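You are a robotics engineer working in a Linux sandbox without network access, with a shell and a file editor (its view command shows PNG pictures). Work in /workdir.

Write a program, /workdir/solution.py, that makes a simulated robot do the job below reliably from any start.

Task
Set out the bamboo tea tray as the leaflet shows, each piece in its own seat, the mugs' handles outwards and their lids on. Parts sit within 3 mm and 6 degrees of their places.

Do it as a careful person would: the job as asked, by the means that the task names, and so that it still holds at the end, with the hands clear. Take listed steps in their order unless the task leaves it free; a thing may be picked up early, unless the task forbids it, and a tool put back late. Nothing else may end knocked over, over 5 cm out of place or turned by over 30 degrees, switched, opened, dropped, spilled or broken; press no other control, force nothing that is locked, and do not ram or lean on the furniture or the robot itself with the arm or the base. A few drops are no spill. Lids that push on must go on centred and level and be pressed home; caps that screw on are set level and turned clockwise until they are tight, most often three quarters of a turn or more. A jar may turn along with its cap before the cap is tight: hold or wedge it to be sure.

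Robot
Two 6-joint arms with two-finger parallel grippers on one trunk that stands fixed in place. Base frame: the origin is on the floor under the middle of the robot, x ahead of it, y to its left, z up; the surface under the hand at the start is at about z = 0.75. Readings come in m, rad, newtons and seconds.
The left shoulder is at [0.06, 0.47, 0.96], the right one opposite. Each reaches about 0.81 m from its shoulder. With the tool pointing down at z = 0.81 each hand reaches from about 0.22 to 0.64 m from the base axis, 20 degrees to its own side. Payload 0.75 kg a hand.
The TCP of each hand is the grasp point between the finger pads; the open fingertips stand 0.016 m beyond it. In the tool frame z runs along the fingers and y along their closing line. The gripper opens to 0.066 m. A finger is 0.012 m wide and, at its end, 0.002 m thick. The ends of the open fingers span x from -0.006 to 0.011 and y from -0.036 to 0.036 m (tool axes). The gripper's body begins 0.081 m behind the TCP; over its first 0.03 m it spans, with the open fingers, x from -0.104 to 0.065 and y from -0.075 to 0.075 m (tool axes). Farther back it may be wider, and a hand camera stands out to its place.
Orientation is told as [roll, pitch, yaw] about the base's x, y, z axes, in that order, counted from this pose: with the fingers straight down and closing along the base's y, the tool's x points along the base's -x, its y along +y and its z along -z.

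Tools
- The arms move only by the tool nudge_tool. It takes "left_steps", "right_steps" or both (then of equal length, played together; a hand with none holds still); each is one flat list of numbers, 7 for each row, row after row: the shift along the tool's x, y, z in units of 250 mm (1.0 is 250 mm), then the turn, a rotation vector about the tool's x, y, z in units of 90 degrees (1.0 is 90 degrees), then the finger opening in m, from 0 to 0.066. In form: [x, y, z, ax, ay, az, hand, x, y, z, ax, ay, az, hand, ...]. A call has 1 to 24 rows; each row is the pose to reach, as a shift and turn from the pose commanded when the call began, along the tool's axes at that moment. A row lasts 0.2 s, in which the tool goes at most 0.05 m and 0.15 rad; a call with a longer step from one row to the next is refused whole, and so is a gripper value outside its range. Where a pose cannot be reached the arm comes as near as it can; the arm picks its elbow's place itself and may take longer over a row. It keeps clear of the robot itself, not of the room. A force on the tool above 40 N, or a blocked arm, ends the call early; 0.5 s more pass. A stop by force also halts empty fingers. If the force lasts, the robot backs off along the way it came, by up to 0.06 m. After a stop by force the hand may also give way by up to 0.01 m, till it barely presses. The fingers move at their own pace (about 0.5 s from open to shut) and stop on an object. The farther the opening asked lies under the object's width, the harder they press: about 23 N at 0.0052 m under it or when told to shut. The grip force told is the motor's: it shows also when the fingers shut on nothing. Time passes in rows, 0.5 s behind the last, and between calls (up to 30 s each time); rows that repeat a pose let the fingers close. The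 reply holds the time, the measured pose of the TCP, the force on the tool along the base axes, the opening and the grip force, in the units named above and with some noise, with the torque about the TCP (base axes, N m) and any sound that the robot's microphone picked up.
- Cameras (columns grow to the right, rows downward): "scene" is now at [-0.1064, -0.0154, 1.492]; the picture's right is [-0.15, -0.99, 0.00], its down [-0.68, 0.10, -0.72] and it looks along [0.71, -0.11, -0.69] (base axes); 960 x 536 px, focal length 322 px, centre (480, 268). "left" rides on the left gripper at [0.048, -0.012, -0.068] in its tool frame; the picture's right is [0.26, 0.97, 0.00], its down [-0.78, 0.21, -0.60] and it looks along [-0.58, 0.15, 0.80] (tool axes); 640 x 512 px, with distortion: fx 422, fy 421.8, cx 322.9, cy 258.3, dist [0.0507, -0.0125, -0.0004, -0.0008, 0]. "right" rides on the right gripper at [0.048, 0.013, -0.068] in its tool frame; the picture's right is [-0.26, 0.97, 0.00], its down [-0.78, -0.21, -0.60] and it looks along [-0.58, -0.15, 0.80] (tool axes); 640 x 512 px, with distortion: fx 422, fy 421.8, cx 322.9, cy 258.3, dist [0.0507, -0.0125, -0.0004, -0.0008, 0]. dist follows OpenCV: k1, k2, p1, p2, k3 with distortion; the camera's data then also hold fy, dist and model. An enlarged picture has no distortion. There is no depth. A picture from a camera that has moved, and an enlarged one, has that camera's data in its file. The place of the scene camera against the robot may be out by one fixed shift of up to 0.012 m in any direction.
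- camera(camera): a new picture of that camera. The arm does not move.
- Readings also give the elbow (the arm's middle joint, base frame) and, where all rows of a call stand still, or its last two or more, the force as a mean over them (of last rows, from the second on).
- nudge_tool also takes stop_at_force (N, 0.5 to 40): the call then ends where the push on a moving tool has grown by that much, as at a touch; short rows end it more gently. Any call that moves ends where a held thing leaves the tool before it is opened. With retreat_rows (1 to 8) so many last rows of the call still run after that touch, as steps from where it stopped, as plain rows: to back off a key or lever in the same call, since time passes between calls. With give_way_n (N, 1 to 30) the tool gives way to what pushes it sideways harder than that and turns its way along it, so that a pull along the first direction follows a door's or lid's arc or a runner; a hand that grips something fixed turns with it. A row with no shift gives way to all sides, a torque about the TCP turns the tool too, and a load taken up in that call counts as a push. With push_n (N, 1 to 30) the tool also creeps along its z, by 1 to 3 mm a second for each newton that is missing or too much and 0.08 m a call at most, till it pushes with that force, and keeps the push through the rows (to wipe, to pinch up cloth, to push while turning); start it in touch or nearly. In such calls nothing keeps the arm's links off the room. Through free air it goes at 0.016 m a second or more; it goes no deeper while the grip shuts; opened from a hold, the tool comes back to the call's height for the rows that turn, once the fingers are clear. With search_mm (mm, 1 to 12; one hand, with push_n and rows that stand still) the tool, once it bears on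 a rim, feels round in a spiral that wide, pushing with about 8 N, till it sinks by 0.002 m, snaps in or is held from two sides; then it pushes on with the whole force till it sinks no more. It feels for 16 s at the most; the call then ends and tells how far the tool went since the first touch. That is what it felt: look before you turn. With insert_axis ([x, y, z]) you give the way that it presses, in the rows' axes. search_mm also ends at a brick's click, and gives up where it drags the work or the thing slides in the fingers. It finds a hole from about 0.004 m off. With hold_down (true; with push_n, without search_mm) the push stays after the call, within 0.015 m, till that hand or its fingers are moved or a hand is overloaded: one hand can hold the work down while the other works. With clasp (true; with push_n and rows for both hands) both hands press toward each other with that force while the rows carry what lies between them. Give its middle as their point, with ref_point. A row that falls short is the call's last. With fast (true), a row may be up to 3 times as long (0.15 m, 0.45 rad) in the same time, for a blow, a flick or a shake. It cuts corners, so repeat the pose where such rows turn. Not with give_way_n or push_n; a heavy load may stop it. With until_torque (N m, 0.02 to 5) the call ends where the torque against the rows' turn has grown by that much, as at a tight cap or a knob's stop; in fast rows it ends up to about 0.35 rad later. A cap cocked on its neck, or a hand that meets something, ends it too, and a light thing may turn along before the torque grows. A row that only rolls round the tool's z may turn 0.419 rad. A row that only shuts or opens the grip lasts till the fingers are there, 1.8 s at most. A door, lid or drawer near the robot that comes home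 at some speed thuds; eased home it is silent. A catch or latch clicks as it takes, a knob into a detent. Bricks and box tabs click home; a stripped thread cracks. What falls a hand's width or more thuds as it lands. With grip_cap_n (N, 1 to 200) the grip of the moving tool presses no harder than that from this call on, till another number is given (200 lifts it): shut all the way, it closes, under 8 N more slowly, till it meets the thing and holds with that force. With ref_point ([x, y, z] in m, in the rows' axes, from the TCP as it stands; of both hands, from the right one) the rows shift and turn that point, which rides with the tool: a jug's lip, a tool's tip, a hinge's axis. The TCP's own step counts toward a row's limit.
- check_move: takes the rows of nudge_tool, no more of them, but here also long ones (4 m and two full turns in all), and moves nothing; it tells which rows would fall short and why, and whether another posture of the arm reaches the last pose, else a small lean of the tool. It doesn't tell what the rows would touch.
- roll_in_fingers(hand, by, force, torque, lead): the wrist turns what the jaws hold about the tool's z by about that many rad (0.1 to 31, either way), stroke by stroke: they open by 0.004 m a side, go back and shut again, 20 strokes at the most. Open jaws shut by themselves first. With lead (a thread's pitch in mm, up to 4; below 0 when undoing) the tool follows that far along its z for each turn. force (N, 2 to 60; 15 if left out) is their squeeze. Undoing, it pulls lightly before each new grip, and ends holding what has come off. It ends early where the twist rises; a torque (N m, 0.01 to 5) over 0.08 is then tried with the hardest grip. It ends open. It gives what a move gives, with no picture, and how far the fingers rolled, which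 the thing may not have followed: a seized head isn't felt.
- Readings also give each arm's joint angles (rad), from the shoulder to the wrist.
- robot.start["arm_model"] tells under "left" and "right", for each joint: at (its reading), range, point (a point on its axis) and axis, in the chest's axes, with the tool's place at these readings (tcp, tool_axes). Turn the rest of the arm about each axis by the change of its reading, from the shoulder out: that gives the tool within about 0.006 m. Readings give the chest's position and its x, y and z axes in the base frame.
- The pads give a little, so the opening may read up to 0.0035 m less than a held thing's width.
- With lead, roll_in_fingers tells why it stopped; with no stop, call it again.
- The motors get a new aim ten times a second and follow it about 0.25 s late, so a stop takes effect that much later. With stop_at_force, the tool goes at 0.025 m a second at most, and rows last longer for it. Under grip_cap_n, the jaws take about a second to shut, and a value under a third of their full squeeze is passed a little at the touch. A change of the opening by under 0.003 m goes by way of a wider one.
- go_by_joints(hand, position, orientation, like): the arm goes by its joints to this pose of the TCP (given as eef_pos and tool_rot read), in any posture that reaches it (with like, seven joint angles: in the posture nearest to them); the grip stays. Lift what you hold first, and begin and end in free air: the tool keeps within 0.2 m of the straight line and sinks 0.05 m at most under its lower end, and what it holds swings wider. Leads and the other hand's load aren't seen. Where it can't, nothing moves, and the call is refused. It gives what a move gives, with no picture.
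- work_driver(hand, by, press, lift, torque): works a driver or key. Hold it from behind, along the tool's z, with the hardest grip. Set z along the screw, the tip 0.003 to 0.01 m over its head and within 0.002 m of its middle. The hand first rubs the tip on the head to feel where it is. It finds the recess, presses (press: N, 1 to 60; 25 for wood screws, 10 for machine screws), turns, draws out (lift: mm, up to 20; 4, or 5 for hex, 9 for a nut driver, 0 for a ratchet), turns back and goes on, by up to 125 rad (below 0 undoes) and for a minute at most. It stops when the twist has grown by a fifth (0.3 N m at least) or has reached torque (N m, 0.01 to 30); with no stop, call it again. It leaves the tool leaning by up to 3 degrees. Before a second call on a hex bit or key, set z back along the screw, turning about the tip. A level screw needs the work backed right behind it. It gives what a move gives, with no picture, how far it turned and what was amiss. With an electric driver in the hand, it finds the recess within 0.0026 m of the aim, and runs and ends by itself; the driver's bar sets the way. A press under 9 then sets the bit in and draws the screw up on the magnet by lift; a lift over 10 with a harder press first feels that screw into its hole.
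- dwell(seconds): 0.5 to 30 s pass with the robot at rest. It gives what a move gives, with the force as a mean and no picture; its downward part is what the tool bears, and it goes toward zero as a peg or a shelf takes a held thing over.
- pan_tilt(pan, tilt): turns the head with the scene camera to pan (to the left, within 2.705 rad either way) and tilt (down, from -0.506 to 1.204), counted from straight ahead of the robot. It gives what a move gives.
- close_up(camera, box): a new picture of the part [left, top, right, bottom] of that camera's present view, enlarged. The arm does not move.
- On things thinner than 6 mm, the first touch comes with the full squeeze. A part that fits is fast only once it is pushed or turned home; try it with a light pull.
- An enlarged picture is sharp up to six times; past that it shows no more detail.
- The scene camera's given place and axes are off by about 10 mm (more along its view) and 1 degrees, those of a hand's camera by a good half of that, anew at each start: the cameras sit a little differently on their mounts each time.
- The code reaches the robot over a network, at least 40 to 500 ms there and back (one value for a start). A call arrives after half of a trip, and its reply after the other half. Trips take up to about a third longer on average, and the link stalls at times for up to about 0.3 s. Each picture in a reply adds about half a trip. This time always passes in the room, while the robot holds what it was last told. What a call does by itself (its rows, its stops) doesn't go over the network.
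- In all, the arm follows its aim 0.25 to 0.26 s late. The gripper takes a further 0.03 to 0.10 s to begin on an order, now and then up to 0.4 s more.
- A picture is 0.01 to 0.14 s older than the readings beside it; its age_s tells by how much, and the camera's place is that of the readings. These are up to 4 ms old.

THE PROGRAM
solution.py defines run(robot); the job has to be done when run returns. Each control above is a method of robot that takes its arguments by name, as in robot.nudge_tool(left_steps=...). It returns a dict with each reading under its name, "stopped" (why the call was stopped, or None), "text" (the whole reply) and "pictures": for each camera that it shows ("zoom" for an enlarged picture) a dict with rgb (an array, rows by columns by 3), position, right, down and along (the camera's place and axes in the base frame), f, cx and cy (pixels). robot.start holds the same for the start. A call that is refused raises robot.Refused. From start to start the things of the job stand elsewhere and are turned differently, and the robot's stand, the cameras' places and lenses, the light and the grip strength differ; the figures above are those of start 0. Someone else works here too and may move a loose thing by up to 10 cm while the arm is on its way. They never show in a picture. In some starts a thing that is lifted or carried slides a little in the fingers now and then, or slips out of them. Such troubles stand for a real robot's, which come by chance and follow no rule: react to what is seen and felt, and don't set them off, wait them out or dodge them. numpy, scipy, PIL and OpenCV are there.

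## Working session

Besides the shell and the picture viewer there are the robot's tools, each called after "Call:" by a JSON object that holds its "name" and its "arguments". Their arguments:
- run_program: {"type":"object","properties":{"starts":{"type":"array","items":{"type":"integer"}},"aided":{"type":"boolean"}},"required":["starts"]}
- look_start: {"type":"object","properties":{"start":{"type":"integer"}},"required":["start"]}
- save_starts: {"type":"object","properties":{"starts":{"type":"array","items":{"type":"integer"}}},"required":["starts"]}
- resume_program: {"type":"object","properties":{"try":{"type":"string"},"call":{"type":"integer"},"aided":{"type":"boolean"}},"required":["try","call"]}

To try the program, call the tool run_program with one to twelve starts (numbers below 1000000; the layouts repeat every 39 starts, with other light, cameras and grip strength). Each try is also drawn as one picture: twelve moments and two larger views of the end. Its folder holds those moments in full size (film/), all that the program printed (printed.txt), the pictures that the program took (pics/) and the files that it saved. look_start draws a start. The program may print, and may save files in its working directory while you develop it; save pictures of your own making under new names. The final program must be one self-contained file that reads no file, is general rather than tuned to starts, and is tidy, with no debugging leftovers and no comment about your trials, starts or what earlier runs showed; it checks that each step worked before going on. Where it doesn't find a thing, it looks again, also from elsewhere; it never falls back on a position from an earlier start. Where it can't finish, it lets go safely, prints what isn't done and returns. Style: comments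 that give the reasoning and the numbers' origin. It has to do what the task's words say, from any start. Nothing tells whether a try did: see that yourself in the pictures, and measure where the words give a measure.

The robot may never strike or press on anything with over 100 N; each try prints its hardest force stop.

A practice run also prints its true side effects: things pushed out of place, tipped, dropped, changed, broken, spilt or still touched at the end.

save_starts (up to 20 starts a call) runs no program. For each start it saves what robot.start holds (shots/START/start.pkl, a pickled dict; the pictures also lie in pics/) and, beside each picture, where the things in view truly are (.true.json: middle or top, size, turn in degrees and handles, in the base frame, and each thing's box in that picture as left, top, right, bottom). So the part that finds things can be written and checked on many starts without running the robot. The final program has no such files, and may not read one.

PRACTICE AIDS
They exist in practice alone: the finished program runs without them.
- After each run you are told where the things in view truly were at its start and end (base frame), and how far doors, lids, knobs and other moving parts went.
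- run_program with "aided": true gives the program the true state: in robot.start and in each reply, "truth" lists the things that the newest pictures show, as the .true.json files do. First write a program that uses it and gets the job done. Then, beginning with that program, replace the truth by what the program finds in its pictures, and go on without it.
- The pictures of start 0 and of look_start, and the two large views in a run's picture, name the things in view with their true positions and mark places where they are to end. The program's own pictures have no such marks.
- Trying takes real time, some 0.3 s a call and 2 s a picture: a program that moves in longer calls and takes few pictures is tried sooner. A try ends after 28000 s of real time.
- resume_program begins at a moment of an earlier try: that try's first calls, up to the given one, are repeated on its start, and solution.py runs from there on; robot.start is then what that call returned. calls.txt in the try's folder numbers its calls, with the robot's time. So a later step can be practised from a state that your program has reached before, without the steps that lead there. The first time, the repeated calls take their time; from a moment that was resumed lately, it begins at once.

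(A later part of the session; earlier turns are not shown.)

```bash
cd /workdir; cat src/d_view.py src/e_kin.py
```

```text
# --------------------------------------------------------------------------
# Pictures: what the models should look like, and where their edges really are.
# --------------------------------------------------------------------------

def told_pose(picture):
    """A camera's pose as told; the columns are the picture's right, down and along."""
    axes = np.column_stack([picture["right"], picture["down"], picture["along"]])
    return pose_of(Rotation.from_matrix(axes).as_matrix(), picture["position"])


class View:
    """An undistorted picture, and the camera whose estimated pose goes with it."""

    def __init__(self, picture, camera):
        self.camera = camera
        self.focal = float(picture["f"])
        self.centre = np.array([picture["cx"], picture["cy"]], float)
        rgb = np.ascontiguousarray(picture["rgb"])
        self.size = np.array(rgb.shape[1::-1])
        if picture.get("dist") is not None:
            lens = np.array([[self.focal, 0, self.centre[0]],
                             [0, picture.get("fy", self.focal), self.centre[1]], [0, 0, 1]])
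            ideal = lens.copy()
            ideal[1, 1] = self.focal
            maps = cv2.initUndistortRectifyMap(lens, np.array(picture["dist"], float), None, ideal,
                                               rgb.shape[1::-1], cv2.CV_32FC2)
            rgb = cv2.remap(rgb, *maps, cv2.INTER_LINEAR, borderMode=cv2.BORDER_REPLICATE)
        else:
            self.centre -= 0.5  # told from the picture's corner; used from the first pixel's middle
        self.rgb = rgb
        self.soft = cv2.GaussianBlur(rgb.astype(np.float32), (0, 0), 0.7)

    @property
    def pose(self):
        return self.camera.pose

    def local(self, points):
        pose = self.pose
        return (points - pose[:3, 3]) @ pose[:3, :3]

    def pixels(self, points):
        local = self.local(points)
        return self.centre + self.focal * local[..., :2] / np.maximum(local[..., 2:], 1e-4)

    def rays(self, pixels):
        """The directions through pixels in the camera's axes, of depth one."""
        flat = (pixels - self.centre) / self.focal
        return np.concatenate([flat, np.ones(flat.shape[:-1] + (1,))], axis=-1)

    def on_level(self, pixels, z):
        rays = self.rays(np.asarray(pixels, float)) @ self.pose[:3, :3].T
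        return self.pose[:3, 3] + rays * (z - self.pose[2, 3]) / rays[..., 2:]

    def inside(self, pixels, border=0.0):
        return np.all((pixels >= border) & (pixels <= self.size - 1 - border), axis=-1)

    def sample(self, pixels, image=None):
        """Colours at an (n, m, 2) array of places."""
        return cv2.remap(self.soft if image is None else image, pixels.astype(np.float32), None,
                         cv2.INTER_LINEAR, borderMode=cv2.BORDER_REPLICATE)


class Sight:
    """The faces that a view has in front of it around some pixels, ready for casting rays."""

    def __init__(self, view, bodies, pixels):
        self.view = view
        low, high = pixels.min(axis=0, initial=1e9) - 2, pixels.max(axis=0, initial=-1e9) + 2
        corners, owners, colours = [np.zeros((0, 3, 3))], [np.zeros(0, int)], [np.zeros((0, 3))]
        back = inv(view.pose)
        for index, body in enumerate(bodies):
            mesh, relative = body.mesh, back @ body.pose
            bounds = apply(relative, mesh.bounds)
            if bounds[:, 2].max() < 0:
                continue
            if bounds[:, 2].min() > 0.002:
                flat = view.centre + view.focal * bounds[:, :2] / bounds[:, 2:]
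                if np.any(flat.min(axis=0) > high) or np.any(flat.max(axis=0) < low):
                    continue
            local = apply(relative, mesh.points)[mesh.triangles]
            facing = np.sum(mesh.normals @ relative[:3, :3].T * local[:, 0], axis=1) < 0
            facing &= local[:, :, 2].max(axis=1) > 0.004
            corners.append(local[facing])
            owners.append(np.full(facing.sum(), index))
            # The light comes from above: upright faces show about 0.6 of a level one.
            lit = 0.6 + 0.4 * np.maximum(mesh.normals[facing] @ body.pose[2, :3], -0.3)
            colours.append(mesh.colours[facing] * lit[:, None])
        self.corners, self.owners = np.vstack(corners), np.concatenate(owners)
        self.colours = np.vstack(colours)
        depth = self.corners[:, :, 2:]
        flat = view.centre + view.focal * self.corners[:, :, :2] / np.maximum(depth, 1e-4)
        near = depth.min(axis=1) < 0.002
        self.low = np.where(near, -1e9, flat.min(axis=1)).astype(np.float32)
        self.high = np.where(near, 1e9, flat.max(axis=1)).astype(np.float32)

    def cast(self, pixels):
        """Depth, owner (-1 for none) and expected colour of what each pixel shows."""
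        depth = np.full(len(pixels), np.inf)
        owner = np.full(len(pixels), -1)
        colour = np.tile(np.array(COUNTER, float), (len(pixels), 1))
        flat = pixels.astype(np.float32)
        pairs = [np.zeros((2, 0), int)]
        for part in np.array_split(np.argsort(flat[:, 0]), len(flat) // 150 + 1):
            if not len(part):
                continue
            faces = np.flatnonzero(np.all((self.low <= flat[part].max(axis=0))
                                          & (self.high >= flat[part].min(axis=0)), axis=1))
            u, v = flat[part, :1], flat[part, 1:]
            low, high = self.low[faces], self.high[faces]
            i, j = np.nonzero((u >= low[:, 0]) & (u <= high[:, 0])
                              & (v >= low[:, 1]) & (v <= high[:, 1]))
            pairs.append(np.array([part[i], faces[j]]))
        ray, face = np.hstack(pairs)
        way = self.view.rays(pixels)[ray]
        a, b, c = np.moveaxis(self.corners[face], 1, 0)
        bc = np.cross(b, c)
        parts = [np.einsum("ij,ij->i", way, side) for side in (bc, np.cross(c, a), np.cross(a, b))]
        hit = (parts[0] <= 0) & (parts[1] <= 0) & (parts[2] <= 0) & (sum(parts) < 0)
        far = np.einsum("ij,ij->i", a, bc)[hit] / sum(parts)[hit]
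        order = np.argsort(-far)
        order = order[far[order] > 0.004]
        ray, face = ray[hit][order], face[hit][order]
        depth[ray], owner[ray], colour[ray] = far[order], self.owners[face], self.colours[face]
        return depth, owner, colour


def outline_points(view, body, spacing, most):
    """Points along a body's creases and outlines, with their normals in the picture."""
    mesh = body.mesh
    eye = apply(inv(body.pose), view.pose[:3, 3])
    facing = np.sum(mesh.normals * (eye - mesh.points[mesh.triangles[:, 0]]), axis=1) > 0
    first, second = facing[mesh.edge_faces].T
    ends = apply(body.pose, mesh.points[mesh.edges[(first != second) | (mesh.creased & first)]])
    ends = ends[view.local(ends)[:, :, 2].min(axis=1) > 0.012]
    flat = view.pixels(ends)
    near = np.all((flat.max(axis=1) > -150) & (flat.min(axis=1) < view.size + 150), axis=1)
    ends, flat = ends[near], flat[near]
    way = flat[:, 1] - flat[:, 0]
    length = np.minimum(np.linalg.norm(way, axis=1), view.size[0])
    total = np.cumsum(length)
    if not len(total):
        return np.zeros((0, 3)), np.zeros((0, 2))
    step = max(spacing, total[-1] / most)
    marks = np.arange(step / 2, total[-1], step)
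    edge = np.searchsorted(total, marks)
    part = 1 - (total[edge] - marks) / length[edge]
    points = ends[edge, 0] + part[:, None] * (ends[edge, 1] - ends[edge, 0])
    return points, unit(way[edge][:, ::-1] * [1, -1])


def brightness_and_hue(logs):
    """Splits log colours into brightness and two numbers that shade leaves alone."""
    return logs.mean(axis=-1), np.stack([(logs[..., 0] - logs[..., 2]) / 2 ** 0.5,
                                         (2 * logs[..., 1] - logs[..., 0] - logs[..., 2]) / 6 ** 0.5],
                                        axis=-1)


def log_colour(rgb):
    return np.log(np.maximum(rgb, 0) + 8.0)  # the offset calms the grain in dark places


class Edges:
    """The edge points of a body that a view should show, with the step in colour at each."""

    def __init__(self, view, body, others, spacing=4.0, most=500):
        self.view = view
        points, normals = outline_points(view, body, spacing, most)
        pixels = view.pixels(points)
        self.total = len(points)
        keep = np.flatnonzero(view.inside(pixels, 6))
        bodies = [body] + others
        sight = Sight(view, bodies, pixels[keep])
        depth = view.local(points[keep])[:, 2]
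        keep = keep[sight.cast(pixels[keep])[0] > depth - 0.7 * MM]
        offsets = 1.3 * normals[keep]
        depth, owner, colour = sight.cast(np.vstack([pixels[keep] - offsets, pixels[keep] + offsets]))
        veiled = np.array([each.veil for each in bodies] + [False])[owner].reshape(2, -1).any(axis=0)
        before, after = log_colour(colour).reshape(2, -1, 3)
        shown = ~veiled & (np.abs(after - before).max(axis=1) > 0.02)
        # Two like faces, one behind the other, still part at an outline.
        shown |= ~veiled & (np.ptp(np.minimum(depth, 9).reshape(2, -1), axis=0) > 5 * MM)
        keep = keep[shown]
        self.points, self.normals, self.pixels = points[keep], normals[keep], pixels[keep]
        self.step_light, self.step_hue = brightness_and_hue((after - before)[shown])

    def __len__(self):
        return len(self.points)

    def likeness(self, before, after, rows=slice(None)):
        """How well the step between two colours suits each edge's expected one (0 to 1)."""
        light, hue = brightness_and_hue(log_colour(after) - log_colour(before))
        want_light, want_hue = self.step_light[rows, None], self.step_hue[rows, None]
        wanted = np.linalg.norm(want_hue, axis=-1)
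        strength = np.sqrt(light ** 2 + 2.5 * np.sum(hue ** 2, axis=-1))
        # Blur and colour cast scale a change of hue, so its direction counts, not its size.
        along = np.sum(hue * unit(want_hue), axis=-1)
        stray = np.linalg.norm(hue - np.clip(along, 0.25 * wanted, 1.3 * wanted)[..., None]
                               * unit(want_hue), axis=-1)
        fit = 1 / (1 + (stray / (0.05 + 0.10 * wanted + 0.10 * np.abs(light))) ** 2)
        # Where the hue must change, that tells an edge from a shadow's.  Elsewhere the
        # brightness has to do: shade can reverse its step, but seldom a large one.
        by_hue = np.clip(wanted / 0.1 - 0.8, 0, 1)
        sign = np.where(light * want_light < 0, 0.15 + 0.7 * np.exp(-np.abs(want_light) / 0.2), 1.0)
        fit *= (by_hue * np.clip(along / (0.3 * wanted + 1e-6), 0.1, 1) * (0.7 + 0.3 * sign)
                + (1 - by_hue) * sign)
        return fit * strength ** 2 / (strength ** 2 + 0.07 ** 2)

    def best_shift(self, covariance):
        """The shift of all points in the picture that suits it best, and the search's pitch."""
        rows = np.linspace(0, len(self) - 1, min(len(self), 110)).astype(int)
        spread = np.sqrt(np.diag(covariance))
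        reach = np.minimum(3 * spread + 2, 90)
        pitch = max(1.5, np.sqrt(reach.prod()) / 13)
        image = cv2.GaussianBlur(self.view.soft, (0, 0), 0.45 * pitch)
        axes = [np.arange(-(r // pitch), r // pitch + 1) * pitch for r in reach]
        shifts = np.stack(np.meshgrid(*axes), axis=-1).reshape(-1, 2)
        places = self.pixels[rows, None] + shifts
        across = (0.8 + 0.7 * pitch) * self.normals[rows, None]
        score = self.likeness(self.view.sample(places - across, image),
                              self.view.sample(places + across, image), rows)
        score = np.where(self.view.inside(places), score, score.mean()).mean(axis=0)
        unlikely = np.sum(shifts @ np.linalg.inv(covariance + np.eye(2)) * shifts, axis=1)
        return shifts[np.argmax(score - 0.004 * unlikely)], pitch

    def search(self, shifts, reach):
        """Steps in colour along each normal: their offsets and their likeness, best first."""
        marks = np.arange(-reach - 3, reach + 3.1, 0.5)
        middle = self.pixels + shifts
        tangents = self.normals[:, ::-1] * [1, -1]
        line = middle[:, None] + marks[None, :, None] * self.normals[:, None]
        profile = sum(self.view.sample(line + k * tangents[:, None]) for k in (-1.5, 0, 1.5)) / 3
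        slope = np.linalg.norm(profile[:, 2:] - profile[:, :-2], axis=-1)[:, 3:-3]
        like = self.likeness(profile[:, :-8], profile[:, 8:])[:, 1:-1]
        left, mid, right = slope[:, :-2], slope[:, 1:-1], slope[:, 2:]
        like *= (mid > left) & (mid >= right) & self.view.inside(line[:, 5:-5], 2)
        # Sharpening draws a faint false step on both sides of each strong one.
        like *= np.minimum(1.6 * mid / (cv2.dilate(mid, np.ones((1, 15))) + 1e-6), 1) ** 3
        offsets = marks[5:-5] + 0.25 * (left - right) / np.minimum(left - 2 * mid + right, -1e-6)
        offsets += np.sum(shifts * self.normals, axis=1)[:, None]
        best = np.argsort(-like, axis=1)[:, :5]
        self.offsets = np.take_along_axis(offsets, best, axis=1)
        self.likes = np.take_along_axis(like, best, axis=1)

    def gradients(self, directions):
        """How far each point moves along a direction of the picture, per twist of its body."""
        local = self.view.local(self.points)
        flat = local[:, :2] / local[:, 2:]
        way = np.column_stack([directions, -np.sum(directions * flat, axis=1)])
        way = (way * self.view.focal / local[:, 2:]) @ self.view.pose[:3, :3].T
        return np.hstack([np.cross(self.points, way), way])

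    def matches(self, expected, spread):
        """Each point's offset to its likeliest step, and the trust in it (0 to 1)."""
        weights = self.likes * np.exp(-0.5 * ((self.offsets - expected[:, None])
                                              / np.reshape(spread, (-1, 1))) ** 2)
        best = np.argmax(weights, axis=1)
        rows = np.arange(len(best))
        top = weights[rows, best]
        return self.offsets[rows, best], top / (weights.sum(axis=1) + 0.25)

    def confirmed(self, expected):
        """How well each point has a step at the expected offset that runs along its edge."""
        likes = self.likes * np.exp(-0.5 * (self.offsets - expected[:, None]) ** 2)
        middle = self.pixels + expected[:, None] * self.normals
        ways = np.stack([self.normals, self.normals[:, ::-1] * [1, -1]], axis=1)
        across, along = np.sum((self.view.sample(middle[:, None] + 1.2 * ways)
                                - self.view.sample(middle[:, None] - 1.2 * ways)) ** 2, axis=-1).T
        straight = np.clip((across / (across + along + 1e-6) - 0.55) / 0.3, 0, 1)
        return np.minimum(likes.max(axis=1) / 0.45, 1) * straight


class Fit:
    """A body's pose fitted to one view, starting from a guess with a covariance in its own axes.

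    support: the share of its visible edges that the picture confirms.
    info, pull: curvature and slope of the picture's likelihood at the fitted pose.
    """

    FEWEST = 14  # edge points; fewer say nothing about a body

    def __init__(self, view, mesh, pose, prior, others):
        self.pose, self.support = pose, 0.0
        self.offset, self.info = np.zeros(6), np.zeros((6, 6))
        stiffness = np.linalg.inv(prior)
        doubt = prior
        for attempt in range(5):
            edges = Edges(view, Body(mesh, self.pose), others)
            self.count, self.total = len(edges), edges.total
            if self.count < self.FEWEST:
                self.support = 0.0
                return
            own = twist_map(self.pose)
            slopes = edges.gradients(edges.normals) @ own
            step = np.zeros(6)
            if attempt == 0:
                step, doubt = self.slide(edges, own, prior)
            step = self.settle(edges, slopes, step, doubt, stiffness)
            self.offset += step
            self.pose = self.pose @ small_pose(step)
            moved = np.abs(slopes @ step).max()
            if moved < 1.5:
                break
            doubt = prior * min(1.0, (0.3 * moved) ** 2 / np.sum(slopes @ prior * slopes, axis=1).mean())
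        self.pull = stiffness @ self.offset

    def evidence(self):
        """How much of the picture a found thing explains; most things stand upright."""
        return (self.merit - 0.35) * self.count * (1.3 if self.pose[2, 2] > 0.85 else 1.0)

    @staticmethod
    def slide(edges, own, prior):
        """Where the guess is vague, first finds the shift of the whole outline."""
        across = np.array([edges.gradients(np.tile(way, (len(edges), 1))).mean(axis=0)
                           for way in np.eye(2)]) @ own
        spread = across @ prior @ across.T
        if np.diag(spread).max() < 2.5 ** 2:
            return np.zeros(6), prior
        shift, pitch = edges.best_shift(spread)
        gain = prior @ across.T @ np.linalg.inv(spread + pitch ** 2 * np.eye(2))
        return gain @ shift, prior - gain @ across @ prior

    def settle(self, edges, slopes, step, doubt, stiffness):
        """Pairs points with steps in colour, ever more narrowly, and solves for the pose."""
        own = twist_map(self.pose)
        shifts = np.column_stack([edges.gradients(np.tile(way, (len(edges), 1))) @ own @ step
                                  for way in np.eye(2)])
        spread = np.sqrt(np.sum(slopes @ doubt * slopes, axis=1))
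        edges.search(shifts, int(min(2.5 * np.percentile(spread, 85) + 2, 24)))
        # Errors of model and blur run alike along an edge: some 60 points count, to half a pixel.
        worth = min(1.0, 60 / len(edges)) / 0.5 ** 2
        for narrowing in 0.65 ** np.arange(8):
            width = np.hypot(narrowing * spread, 0.7)
            offsets, trust = edges.matches(slopes @ step, width)
            weighted = slopes.T * trust * worth * (0.7 / width)
            self.info = weighted @ slopes
            step = np.linalg.solve(self.info + stiffness, weighted @ offsets - stiffness @ self.offset)
        self.confirmed, self.pixels = edges.confirmed(slopes @ step), edges.pixels + shifts
        self.support = self.confirmed.mean()
        return step
# --------------------------------------------------------------------------
# The arms' geometry, from robot.start["arm_model"]: waist, shoulder, elbow,
# forearm roll, wrist pitch and wrist roll.  Here both arms count their angles
# alike; the left arm's readings have the opposite sign at three joints.
# --------------------------------------------------------------------------

SHOULDER = {"left": np.array([0.06, 0.47, 0.96]), "right": np.array([0.06, -0.47, 0.96])}
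READING_SIGN = {"left": np.array([-1, 1, 1, -1, 1, -1]), "right": np.ones(6)}
UPPER_ARM = np.array([0.0596, 0.0, 0.30])
FOREARM = 0.30
WRIST_TO_TCP = 0.1998
JOINT_LOW = np.array([-3.054, -1.815, 0.035, -3.054, -1.833, -3.054])
JOINT_HIGH = np.array([3.054, 1.222, 3.107, 3.054, 2.199, 3.054])
FINGERS_DOWN = np.diag([-1.0, 1.0, -1.0])  # the tool's axes at roll, pitch and yaw zero


def about(axis, angles):
    """Rotation matrices about the y (1) or z (2) axis for an array of angles."""
    i, j = (axis + 1) % 3, (axis + 2) % 3
    out = np.zeros(np.shape(angles) + (3, 3))
    out[..., axis, axis] = 1
    out[..., i, i] = out[..., j, j] = np.cos(angles)
    out[..., j, i] = np.sin(angles)
    out[..., i, j] = -out[..., j, i]
    return out


def chain(side, joints):
    """The tool's pose, and each joint's axis and a point on it."""
    rot, place = np.eye(3), SHOULDER[side]
    axes, places = [], []
    links = (0 * Z, UPPER_ARM, FOREARM * Z, 0 * Z, 0 * Z, WRIST_TO_TCP * Z)
    for angle, axis, link in zip(joints, (2, 1, 1, 2, 1, 2), links):
        axes.append(rot[:, axis])
        places.append(place)
        rot = rot @ about(axis, angle)
        place = place + rot @ link
    return pose_of(rot, place), np.array(axes), np.array(places)


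def joint_twists(axes, places):
    """The tool's twist for a turn of each joint (6 x 6)."""
    return np.vstack([axes.T, np.cross(places, axes).T])


def joints_for(side, poses):
    """Joint angles (elbow up, wrist bent down) for tool poses, and the reach to spare."""
    wrist = poses[..., :3, 3] - WRIST_TO_TCP * poses[..., :3, 2] - SHOULDER[side]
    waist = np.arctan2(wrist[..., 1], wrist[..., 0])
    span = np.linalg.norm(wrist, axis=-1)
    upper, crank = np.linalg.norm(UPPER_ARM), np.arctan2(UPPER_ARM[0], UPPER_ARM[2])
    bend = np.arccos(np.clip((span ** 2 - upper ** 2 - FOREARM ** 2) / (2 * upper * FOREARM), -1, 1))
    shoulder = (np.arccos(wrist[..., 2] / span) - crank
                - np.arctan2(FOREARM * np.sin(bend), upper + FOREARM * np.cos(bend)))
    elbow = bend + crank
    rest = np.swapaxes(about(2, waist) @ about(1, shoulder + elbow), -1, -2) @ poses[..., :3, :3]
    joints = np.stack([waist, shoulder, elbow, np.arctan2(rest[..., 1, 2], rest[..., 0, 2]),
                       np.arccos(np.clip(rest[..., 2, 2], -1, 1)),
                       np.arctan2(rest[..., 2, 1], -rest[..., 2, 0])], axis=-1)
    return joints, upper + FOREARM - span


def weight_torques(tool, axes, places, load=0.0):
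    """What the links' weight puts on each joint (N m); masses as on arms of this size."""
    elbow, wrist = places[2], places[3]
    masses = [(0.8, 0.35 * places[1] + 0.65 * elbow, 2), (0.75, 0.35 * elbow + 0.65 * wrist, 4),
              (0.7, tool[:3, 3] - 0.11 * tool[:3, 2] - 0.012 * tool[:3, 0], 6),
              (load, tool[:3, 3], 6)]
    torques = np.zeros(6)
    for mass, point, count in masses:
        arms = point - places[:count]
        torques[:count] += 9.81 * mass * (axes[:count, 1] * arms[:, 0] - axes[:count, 0] * arms[:, 1])
    return torques


def read_pose(reading, side):
    rot = Rotation.from_euler("xyz", reading[side + "_tool_rot"]).as_matrix() @ FINGERS_DOWN
    return pose_of(rot, reading[side + "_eef_pos"])
```

```bash
cd /workdir; cat src/f_belief.py src/g_search.py
```

```text
# --------------------------------------------------------------------------
# The estimate.  The hands lie degrees and millimetres from where they are read
# and the seats leave less than a millimetre, so one Kalman filter holds all
# that is uncertain: the arms' errors, the cameras' mounts and every pose.
# Each picture measures the things in it relative to its camera.
# --------------------------------------------------------------------------

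def spreads(turns, shifts, about=np.zeros(3)):
    """The covariance of a pose that may turn about a point and shift by so much."""
    carry = np.eye(6)
    carry[3:, :3] = skew(about)
    sizes = np.concatenate([np.broadcast_to(turns, 3), np.broadcast_to(shifts, 3)])
    return carry * sizes ** 2 @ carry.T


class Belief:
    SIZE = 210  # 2 arms of 24 numbers; 3 cameras, 3 boards and 20 pieces of 6

    def __init__(self):
        self.cov = np.zeros((self.SIZE, self.SIZE))
        self.nodes, self.used = [], 0

    def claim(self, node, count):
        self.nodes.append(node)
        self.used += count
        return slice(self.used - count, self.used)

    def reset(self, columns, cov):
        self.cov[columns] = self.cov[:, columns] = 0
        self.cov[columns, columns] = cov

    @staticmethod
    def link(camera, frame):
        """How a frame moves against a camera, along its own axes, as the estimate changes."""
        return np.linalg.solve(twist_map(frame.pose), frame.sway() - camera.sway())

    def doubt(self, camera, frame):
        link = self.link(camera, frame)
        return link @ self.cov @ link.T

    def absorb(self, camera, frame, fit, floor):
        """Takes in a fit; floor is the error that no number of edge points averages out."""
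        seen = inv(camera.pose) @ fit.pose
        temper = np.linalg.inv(np.eye(6) + fit.info @ floor)
        info, pull = temper @ fit.info, temper @ fit.pull
        total = np.zeros(self.SIZE)
        for attempt in range(4):
            link = self.link(camera, frame)
            miss = six_of(inv(frame.pose) @ camera.pose @ seen) + link @ total
            carried = self.cov @ link.T
            gain = carried @ np.linalg.inv(np.eye(6) + info @ link @ carried)
            step = gain @ (info @ miss + pull) - total
            total += step
            settled = attempt == 3 or np.abs(step).max() < 0.002
            if settled:
                self.cov -= gain @ info @ carried.T
                self.cov = (self.cov + self.cov.T) / 2
            for node in self.nodes:
                node.correct(step[node.columns])
            if settled:
                return


class Frame:
    """An uncertain pose that may ride on another."""

    def __init__(self, belief):
        self.belief, self.columns = belief, belief.claim(self, 6)
        self.parent, self.local = None, np.eye(4)

    @property
    def pose(self):
        return self.local if self.parent is None else self.parent.pose @ self.local

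    def put(self, pose, cov, parent=None):
        self.parent = parent
        self.local = pose.copy() if parent is None else inv(parent.pose) @ pose
        self.belief.reset(self.columns, cov)

    def loosen(self, cov):
        self.belief.cov[self.columns, self.columns] += cov

    def sway(self):
        """The twist of the frame for a change of each number of the estimate."""
        sway = np.zeros((6, Belief.SIZE)) if self.parent is None else self.parent.sway()
        sway[:, self.columns] += twist_map(self.pose)
        return sway

    def correct(self, step):
        """Moves the frame.  Its doubt stays put in space, lest a common shift seem measured."""
        if step.any():
            self.local = self.local @ small_pose(step)
            back, cov = twist_map(inv(small_pose(step))), self.belief.cov
            cov[self.columns] = back @ cov[self.columns]
            cov[:, self.columns] = cov[:, self.columns] @ back.T

    def rides_on(self, other):
        return self.parent is other or isinstance(self.parent, Frame) and self.parent.rides_on(other)


class Thing(Frame):
    """A board or a piece.  It is `known` while pictures confirm its estimated pose."""

    veil = False

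    def __init__(self, belief, kind):
        super().__init__(belief)
        self.kind, self.mesh, self.name = kind, kind.mesh, kind.name
        self.known = False
        self.misses = 0  # pictures in a row that should have shown it and did not

    @property
    def middle(self):
        return apply(self.pose, self.mesh.middle)

    def slack(self, turns, shifts):
        return spreads(turns, shifts, self.mesh.middle)

    def nudge(self, mm):
        """The covariance of a push by about so many mm; a board stays flat under it."""
        size = mm * MM
        if self.kind.is_board:
            return self.slack(np.array([0.02, 0.02, 1]) * size / self.mesh.radius,
                              np.array([1, 1, 0.02]) * size)
        return self.slack(size / max(self.mesh.radius, 30 * MM), size)

    def put(self, pose, cov, parent=None):
        super().put(pose, cov, parent)
        self.known, self.misses = True, 0


class Linkage:
    """Where a hand truly is, given its joints' readings.

    Each joint has an offset and gives under the torque on it, the shoulder is mounted a
    little off, and a rest ("play") changes as the arm moves.  The spreads are those that
    came out of fitting this model to pictures of the tray from many postures.
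    """

    OFFSET = np.array([1.2, 0.6, 0.6, 3.0, 1.8, 2.2]) * DEG
    GIVE = np.full(6, 0.005)  # rad per N m
    PLAY = np.array([0.9, 1.0, 1.2, 2.0, 2.0, 2.0]) * 1e-3
    MOUNT = np.repeat([0.003, 1.5 * MM], 3)

    def __init__(self, belief, side, joints):
        self.belief, self.side, self.columns = belief, side, belief.claim(self, 24)
        belief.reset(self.columns,
                     np.diag(np.concatenate([self.OFFSET, self.GIVE, self.PLAY, self.MOUNT]) ** 2))
        self.errors = np.zeros((4, 6))
        self.joints, self.load = joints, 0.0
        self.correct(np.zeros(24))

    def at(self, joints):
        """The true pose at these readings, with the joints' axes, places and torques."""
        offset, give, play, mount = self.errors
        torques = weight_torques(*chain(self.side, joints), self.load)
        pose, axes, places = chain(self.side, joints + offset + give * torques + play)
        foot = pose_of(pos=SHOULDER[self.side])
        return foot @ small_pose(mount) @ inv(foot) @ pose, axes, places, torques

    def readings_for(self, pose):
        """The readings at which the hand truly has a pose, and the reach to spare."""
        offset, give, play, mount = self.errors
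        foot = pose_of(pos=SHOULDER[self.side])
        angles, spare = joints_for(self.side, foot @ inv(small_pose(mount)) @ inv(foot) @ pose)
        joints = angles - offset - play
        return joints - give * weight_torques(*chain(self.side, joints), self.load), spare

    def correct(self, step):
        self.errors += step.reshape(4, 6)
        self.pose, self.axes, self.places, self.torques = self.at(self.joints)

    def sway(self):
        sway = np.zeros((6, Belief.SIZE))
        twists = joint_twists(self.axes, self.places)
        sway[:, self.columns] = np.hstack([twists, twists * self.torques, twists,
                                           twist_map(pose_of(pos=SHOULDER[self.side]))])
        return sway

    def note(self, joints):
        """Takes a new reading; the play is forgotten the more, the farther the arm went."""
        kept = 0.92 * np.exp(-np.abs(joints - self.joints).max() / 0.25)
        play = slice(self.columns.start + 12, self.columns.start + 18)
        cov = self.belief.cov
        cov[play] *= kept
        cov[:, play] *= kept
        cov[play, play] += np.diag((1 - kept ** 2) * self.PLAY ** 2)
        self.errors[2] *= kept
        self.joints = joints
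        self.correct(np.zeros(24))


# --------------------------------------------------------------------------
# Finding things whose place is not known.  Colour tells where to try, outlines
# of the ways a thing can lie are slid over these spots, and the best are fitted.
# --------------------------------------------------------------------------

# Each paint's two hue numbers and their scatter, measured inside fitted outlines.
# The first three are the backdrop, by which a camera's colour cast is judged.
HUES = {COUNTER: (0.26, 0.06, 0.06, 0.025), BAMBOO: (0.49, 0.11, 0.08, 0.03),
        FELT: (-0.28, 0.06, 0.05, 0.025), WOOD: (0.60, -0.035, 0.2, 0.04),
        CHINA: (0.02, 0.03, 0.10, 0.025), FOIL: (-0.66, 0.03, 0.12, 0.04),
        RED: (0.74, -0.32, 0.18, 0.08), YELLOW: (0.92, 0.35, 0.15, 0.07),
        GREEN: (-0.05, 0.46, 0.12, 0.10)}
# Leans in degrees, each with the number of directions to try it in: upright,
# then lying or propped on a mat's edge, then propped on anything.
LEANS = ([(0, 1)], [(0, 1), (16, 6)], [(32, 9), (50, 12)])


@functools.cache
def stances(kind, stage):
    """The orientations to try for a thing at a stage of the search."""
    if kind.is_board:
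        return [turn(a * Z) for a in np.arange(-30, 31, 3) * DEG]
    step = min(13 * MM / kind.mesh.radius, 20 * DEG) * (1.5 if stage == 2 else 1.0)
    yaws = np.linspace(0, 2 * np.pi, 2 * round(np.pi / step), endpoint=False)
    found = {}
    for rest, (lean, count) in itertools.product(kind.rests[:1 if stage == 0 else 9], LEANS[stage]):
        for way, yaw in itertools.product(np.arange(count) * 2 * np.pi / count, yaws):
            rot = turn(lean * DEG * (turn(way * Z) @ X)) @ turn(yaw * Z) @ upright_turn(rest)
            if kind.spins == 0 or kind.twins:
                key = 4 * rot[:, 2]
            elif kind.name in ("spoon", "organiser"):  # a long thing's roll hardly shows
                key = np.concatenate([rest, 7 * rot[:, kind.spins - 1]])
            else:
                key = 4 * np.concatenate([np.outer(axis, axis).ravel() for axis in rot.T])
            found.setdefault(tuple(np.round(key, 0) + 0.0), rot)
    return list(found.values())


def silhouette(view, bodies):
    """The pixels that some bodies cover."""
    mask = np.zeros(view.size[::-1], np.uint8)
    for body in bodies:
        points, triangles = apply(body.pose, body.mesh.points), body.mesh.triangles
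        corners = np.round(view.pixels(points).clip(-9e3, 9e3)).astype(np.int32)[triangles]
        shown = (view.local(points)[triangles, 2].min(axis=1) > 0.003) & np.all(
            (corners.max(axis=1) >= 0) & (corners.min(axis=1) < view.size), axis=1)
        for triangle in corners[shown]:
            cv2.fillConvexPoly(mask, triangle, 1)
    return mask


def widened(mask, pixels):
    return cv2.dilate(mask, np.ones((2 * pixels + 1,) * 2, np.uint8))


class Search:
    """One picture, made ready for looking for things in it."""

    WAYS = 8  # directions of edges

    def __init__(self, view, scene):
        self.view, self.scene = view, scene
        light, hue = brightness_and_hue(log_colour(cv2.GaussianBlur(view.soft, (0, 0), 0.5)))
        grid = np.moveaxis(np.indices(view.size // 4), 0, -1).swapaxes(0, 1) * 4 + 1.5
        foot, top = (view.on_level(grid, TABLE_Z + z) for z in (0, 70 * MM))
        area = scene.on_counter(foot) | scene.on_counter(top) & (foot[..., 0] > top[..., 0] - 0.1)
        area &= view.rays(grid) @ view.pose[2, :3] < 0
        self.free = cv2.resize(area.astype(np.uint8), view.size, interpolation=cv2.INTER_NEAREST) > 0
        self.cover([body for body in scene.bodies() if body not in scene.boards])
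        self.explained = np.zeros(self.free.shape, np.uint8)
        for board in scene.boards:
            if board.known:
                u, v = np.round(Edges(view, board, [], 2.0, 3000).pixels).astype(int).T
                self.explained[v, u] = 1
        self.explained = widened(self.explained, 2)
        hue = (hue - self.colour_cast(hue[self.free][::7])).astype(np.float32)
        near = np.array([1 / (1 + ((hue[..., 0] - a) / wide) ** 2 / 3
                              + ((hue[..., 1] - b) / narrow) ** 2 / 3) ** 4
                         for a, b, wide, narrow in HUES.values()])
        self.paints = dict(zip(HUES, (near / (near.sum(axis=0) + 0.005)).astype(np.float16)))
        layers = np.dstack([light, 1.6 * hue]).astype(np.float32)
        dx, dy = (cv2.Sobel(layers, cv2.CV_32F, k, 1 - k) / 4 for k in (1, 0))
        steps = np.array([np.sum((float(np.cos(a)) * dx + float(np.sin(a)) * dy) ** 2, axis=-1)
                          for a in np.arange(self.WAYS) * np.pi / self.WAYS])
        strongest = steps.max(axis=0) + 1e-9
        self.steps = (255 * (steps / strongest) ** 4 * strongest / (strongest + 0.07 ** 2)).astype(np.uint8)

    @staticmethod
    def colour_cast(hues):
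        """The least shift that brings the most pixels onto the backdrop's hues."""
        counts = np.histogram2d(*hues.T, bins=(200, 100), range=((-1, 1), (-0.5, 0.5)))[0]
        counts = np.sqrt(cv2.GaussianBlur(counts, (0, 0), 1.5, sigmaY=3) / max(len(hues), 1))
        i, j = np.mgrid[-22:23, -12:13]
        score = sum(counts[i + round(100 * a) + 100, j + round(100 * b) + 50]
                    for a, b, _, _ in list(HUES.values())[:3]) * np.exp(-(i ** 2 + j ** 2) / 900)
        return (np.array([i.flat[score.argmax()], j.flat[score.argmax()]]) + 0.5) / 100

    def cover(self, bodies):
        self.free &= widened(silhouette(self.view, bodies), 1) == 0

    def paint_of(self, colours):
        return sum(self.paints[colour].astype(np.float32) for colour in colours) * self.free

    def painted(self, kind, pose):
        """How much more of a thing's colour there is inside its outline than just outside."""
        inside = silhouette(self.view, [Body(kind.mesh, pose)])
        around = (widened(inside, 5) > widened(inside, 2)) & self.free
        paint, shown = self.paint_of(kind.colours), (inside > 0) & self.free
        return (paint[shown].sum() / max(shown.sum(), 0.3 * inside.sum(), 1)
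                - paint[around].sum() / max(around.sum(), 1))

    def spots(self, kind, most):
        """Pixels about which there is much of a thing's colour, each with its promise."""
        view = self.view
        scale = view.focal / np.linalg.norm(view.on_level(view.centre, TABLE_Z + kind.mesh.middle[2])
                                            - view.pose[:3, 3])
        shrink = max(1.0, scale * kind.girth / 6)
        reach = scale * kind.mesh.radius / shrink
        for colour in kind.colours:
            paint = cv2.resize(self.paint_of([colour]), None, fx=1 / shrink, fy=1 / shrink,
                               interpolation=cv2.INTER_AREA)
            # Colour that goes on far beyond the thing's size belongs to something larger.
            paint = (cv2.GaussianBlur(paint, (0, 0), 0.25 * scale * kind.girth / shrink)
                     - (not kind.is_board) * cv2.GaussianBlur(paint, (0, 0), reach))
            for _ in range(most):
                _, top, _, at = cv2.minMaxLoc(paint)
                if top < 0.13:
                    break
                cv2.circle(paint, at, round(reach), 0, -1)
                pixel = np.minimum((np.array(at) + 0.5) * shrink, view.size - 1)
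                whole = view.inside(pixel, 0.7 * reach * shrink)
                yield top * (1.0 if whole else 0.5) * (1.0 if colour == kind.colours[0] else 0.6), pixel

    def resting(self, kind, rot, pixel):
        """The pose in which a thing lies on what is under it, with its middle at a pixel."""
        middle = rot @ kind.mesh.middle
        height = TABLE_Z + middle[2] - (kind.skin @ rot[2]).min()
        height -= self.scene.gap(kind, pose_of(rot, self.view.on_level(pixel, height) - middle))
        return pose_of(rot, self.view.on_level(pixel, height) - middle)

    def guesses(self, kind, spot, stage):
        """The best few poses about a spot, by how their outlines and colour suit the picture."""
        view = self.view
        level = self.resting(kind, np.eye(3), spot)
        radius = view.focal * kind.mesh.radius / view.local(apply(level, kind.mesh.middle))[2]
        pitch, half = max(radius / 22, 1.0), 56  # a window about the spot, one cell per pitch
        width = 2 * half + 1
        warp = np.column_stack([pitch * np.eye(2), spot - half * pitch])

        def window(image):
            cut = cv2.warpAffine(image, warp, (width, width),
                                 flags=cv2.INTER_NEAREST | cv2.WARP_INVERSE_MAP)
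            return cv2.GaussianBlur(cut.astype(np.float32), (0, 0), 0.8)

        def cells(points):
            return (np.round((view.pixels(points) - spot) / pitch).clip(-35, 35).astype(int)
                    + half) @ [1, width]

        steps = np.ravel([window(widened(step, round(pitch / 2))) for step in self.steps]) / 255
        paint = window(self.paint_of(kind.colours)).ravel()
        shifts = np.array([(u, v) for u in range(-20, 21) for v in range(-20, 21)
                           if u * u + v * v < 400 and (u + v) % 2 == 0])
        moves, inner, scored = shifts @ [1, width], kind.skin[::len(kind.skin) // 30], []
        for rot in stances(kind, stage):
            middle = rot @ kind.mesh.middle
            height = level[2, 3] + middle[2] - (kind.skin @ rot[2]).min()
            pose = pose_of(rot, view.on_level(spot, height) - middle)
            points, normals = outline_points(view, Body(kind.mesh, pose), 2.0, 70)
            if len(points) > 10:
                ways = np.round(np.arctan2(normals[:, 1], normals[:, 0]) * self.WAYS / np.pi)
                edge = cells(points) + ways.astype(int) % self.WAYS * width ** 2
                score = (steps[edge[:, None] + moves].mean(axis=0)
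                         + 0.5 * paint[cells(apply(pose, inner))[:, None] + moves].mean(axis=0))
                scored.append((score.max(), rot, spot + pitch * shifts[score.argmax()]))
        scored.sort(key=lambda entry: -entry[0])
        chosen = [(rot, pixel) for _, rot, pixel in scored if rot[2, 2] > 0.9][:1]
        for _, rot, pixel in scored:
            if len(chosen) < 2 + 2 * stage and all(kind.apart(rot, r) > 25 * DEG for r, _ in chosen):
                chosen.append((rot, pixel))
        return [self.resting(kind, rot, pixel) for rot, pixel in chosen]

    def tried(self, kind, pose, prior):
        """A fit, with a merit that also asks for the right colour and for room to lie there."""
        link = np.linalg.solve(twist_map(pose), self.view.camera.sway())
        if not self.scene.tray.known:  # till then the camera's own place is in doubt too
            prior = prior + link @ self.scene.belief.cov @ link.T
        fit = Fit(self.view, kind.mesh, pose, prior, self.scene.bodies())
        fit.view, fit.merit = self.view, 0.0
        if fit.support > 0.3 and self.scene.has_room(kind, fit.pose):
            u, v = np.round(fit.pixels).clip(0, self.view.size - 1).astype(int).T
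            fresh = 1 - np.average(self.explained[v, u], weights=fit.confirmed)
            whole = self.view.inside(self.view.pixels(apply(fit.pose, kind.skin))).mean()
            fit.parts = (fit.support, self.painted(kind, fit.pose), fit.count / fit.total, fresh, whole)
            fit.merit = fit.support * np.prod(np.clip(
                [self.painted(kind, fit.pose) / kind.plain, 0.55 + fit.count / fit.total,
                 1.4 * fresh, 0.1 + whole + 0.4 * kind.is_board], 0, 1))
        return fit

    def best(self, kind, spot, stage):
        """The fit about a spot that explains the most of the picture's edges."""
        prior = spreads(7 * DEG, 3 * MM, kind.mesh.middle)
        if kind.is_board:
            prior = spreads([0.005, 0.005, 0.04], [8 * MM, 8 * MM, 2 * MM])
        elif stage == 0:
            prior = spreads(np.array([1.5, 1.5, 7]) * DEG, np.array([3, 3, 1.5]) * MM, kind.mesh.middle)
        fits = [self.tried(kind, pose, prior) for pose in self.guesses(kind, spot, stage)]
        best = max(fits, key=Fit.evidence, default=None)
        if best and best.merit > 0.45:
            fits += [self.tried(kind, best.pose @ twin, prior) for twin in kind.twins]
        return max(fits, key=Fit.evidence, default=None)
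```

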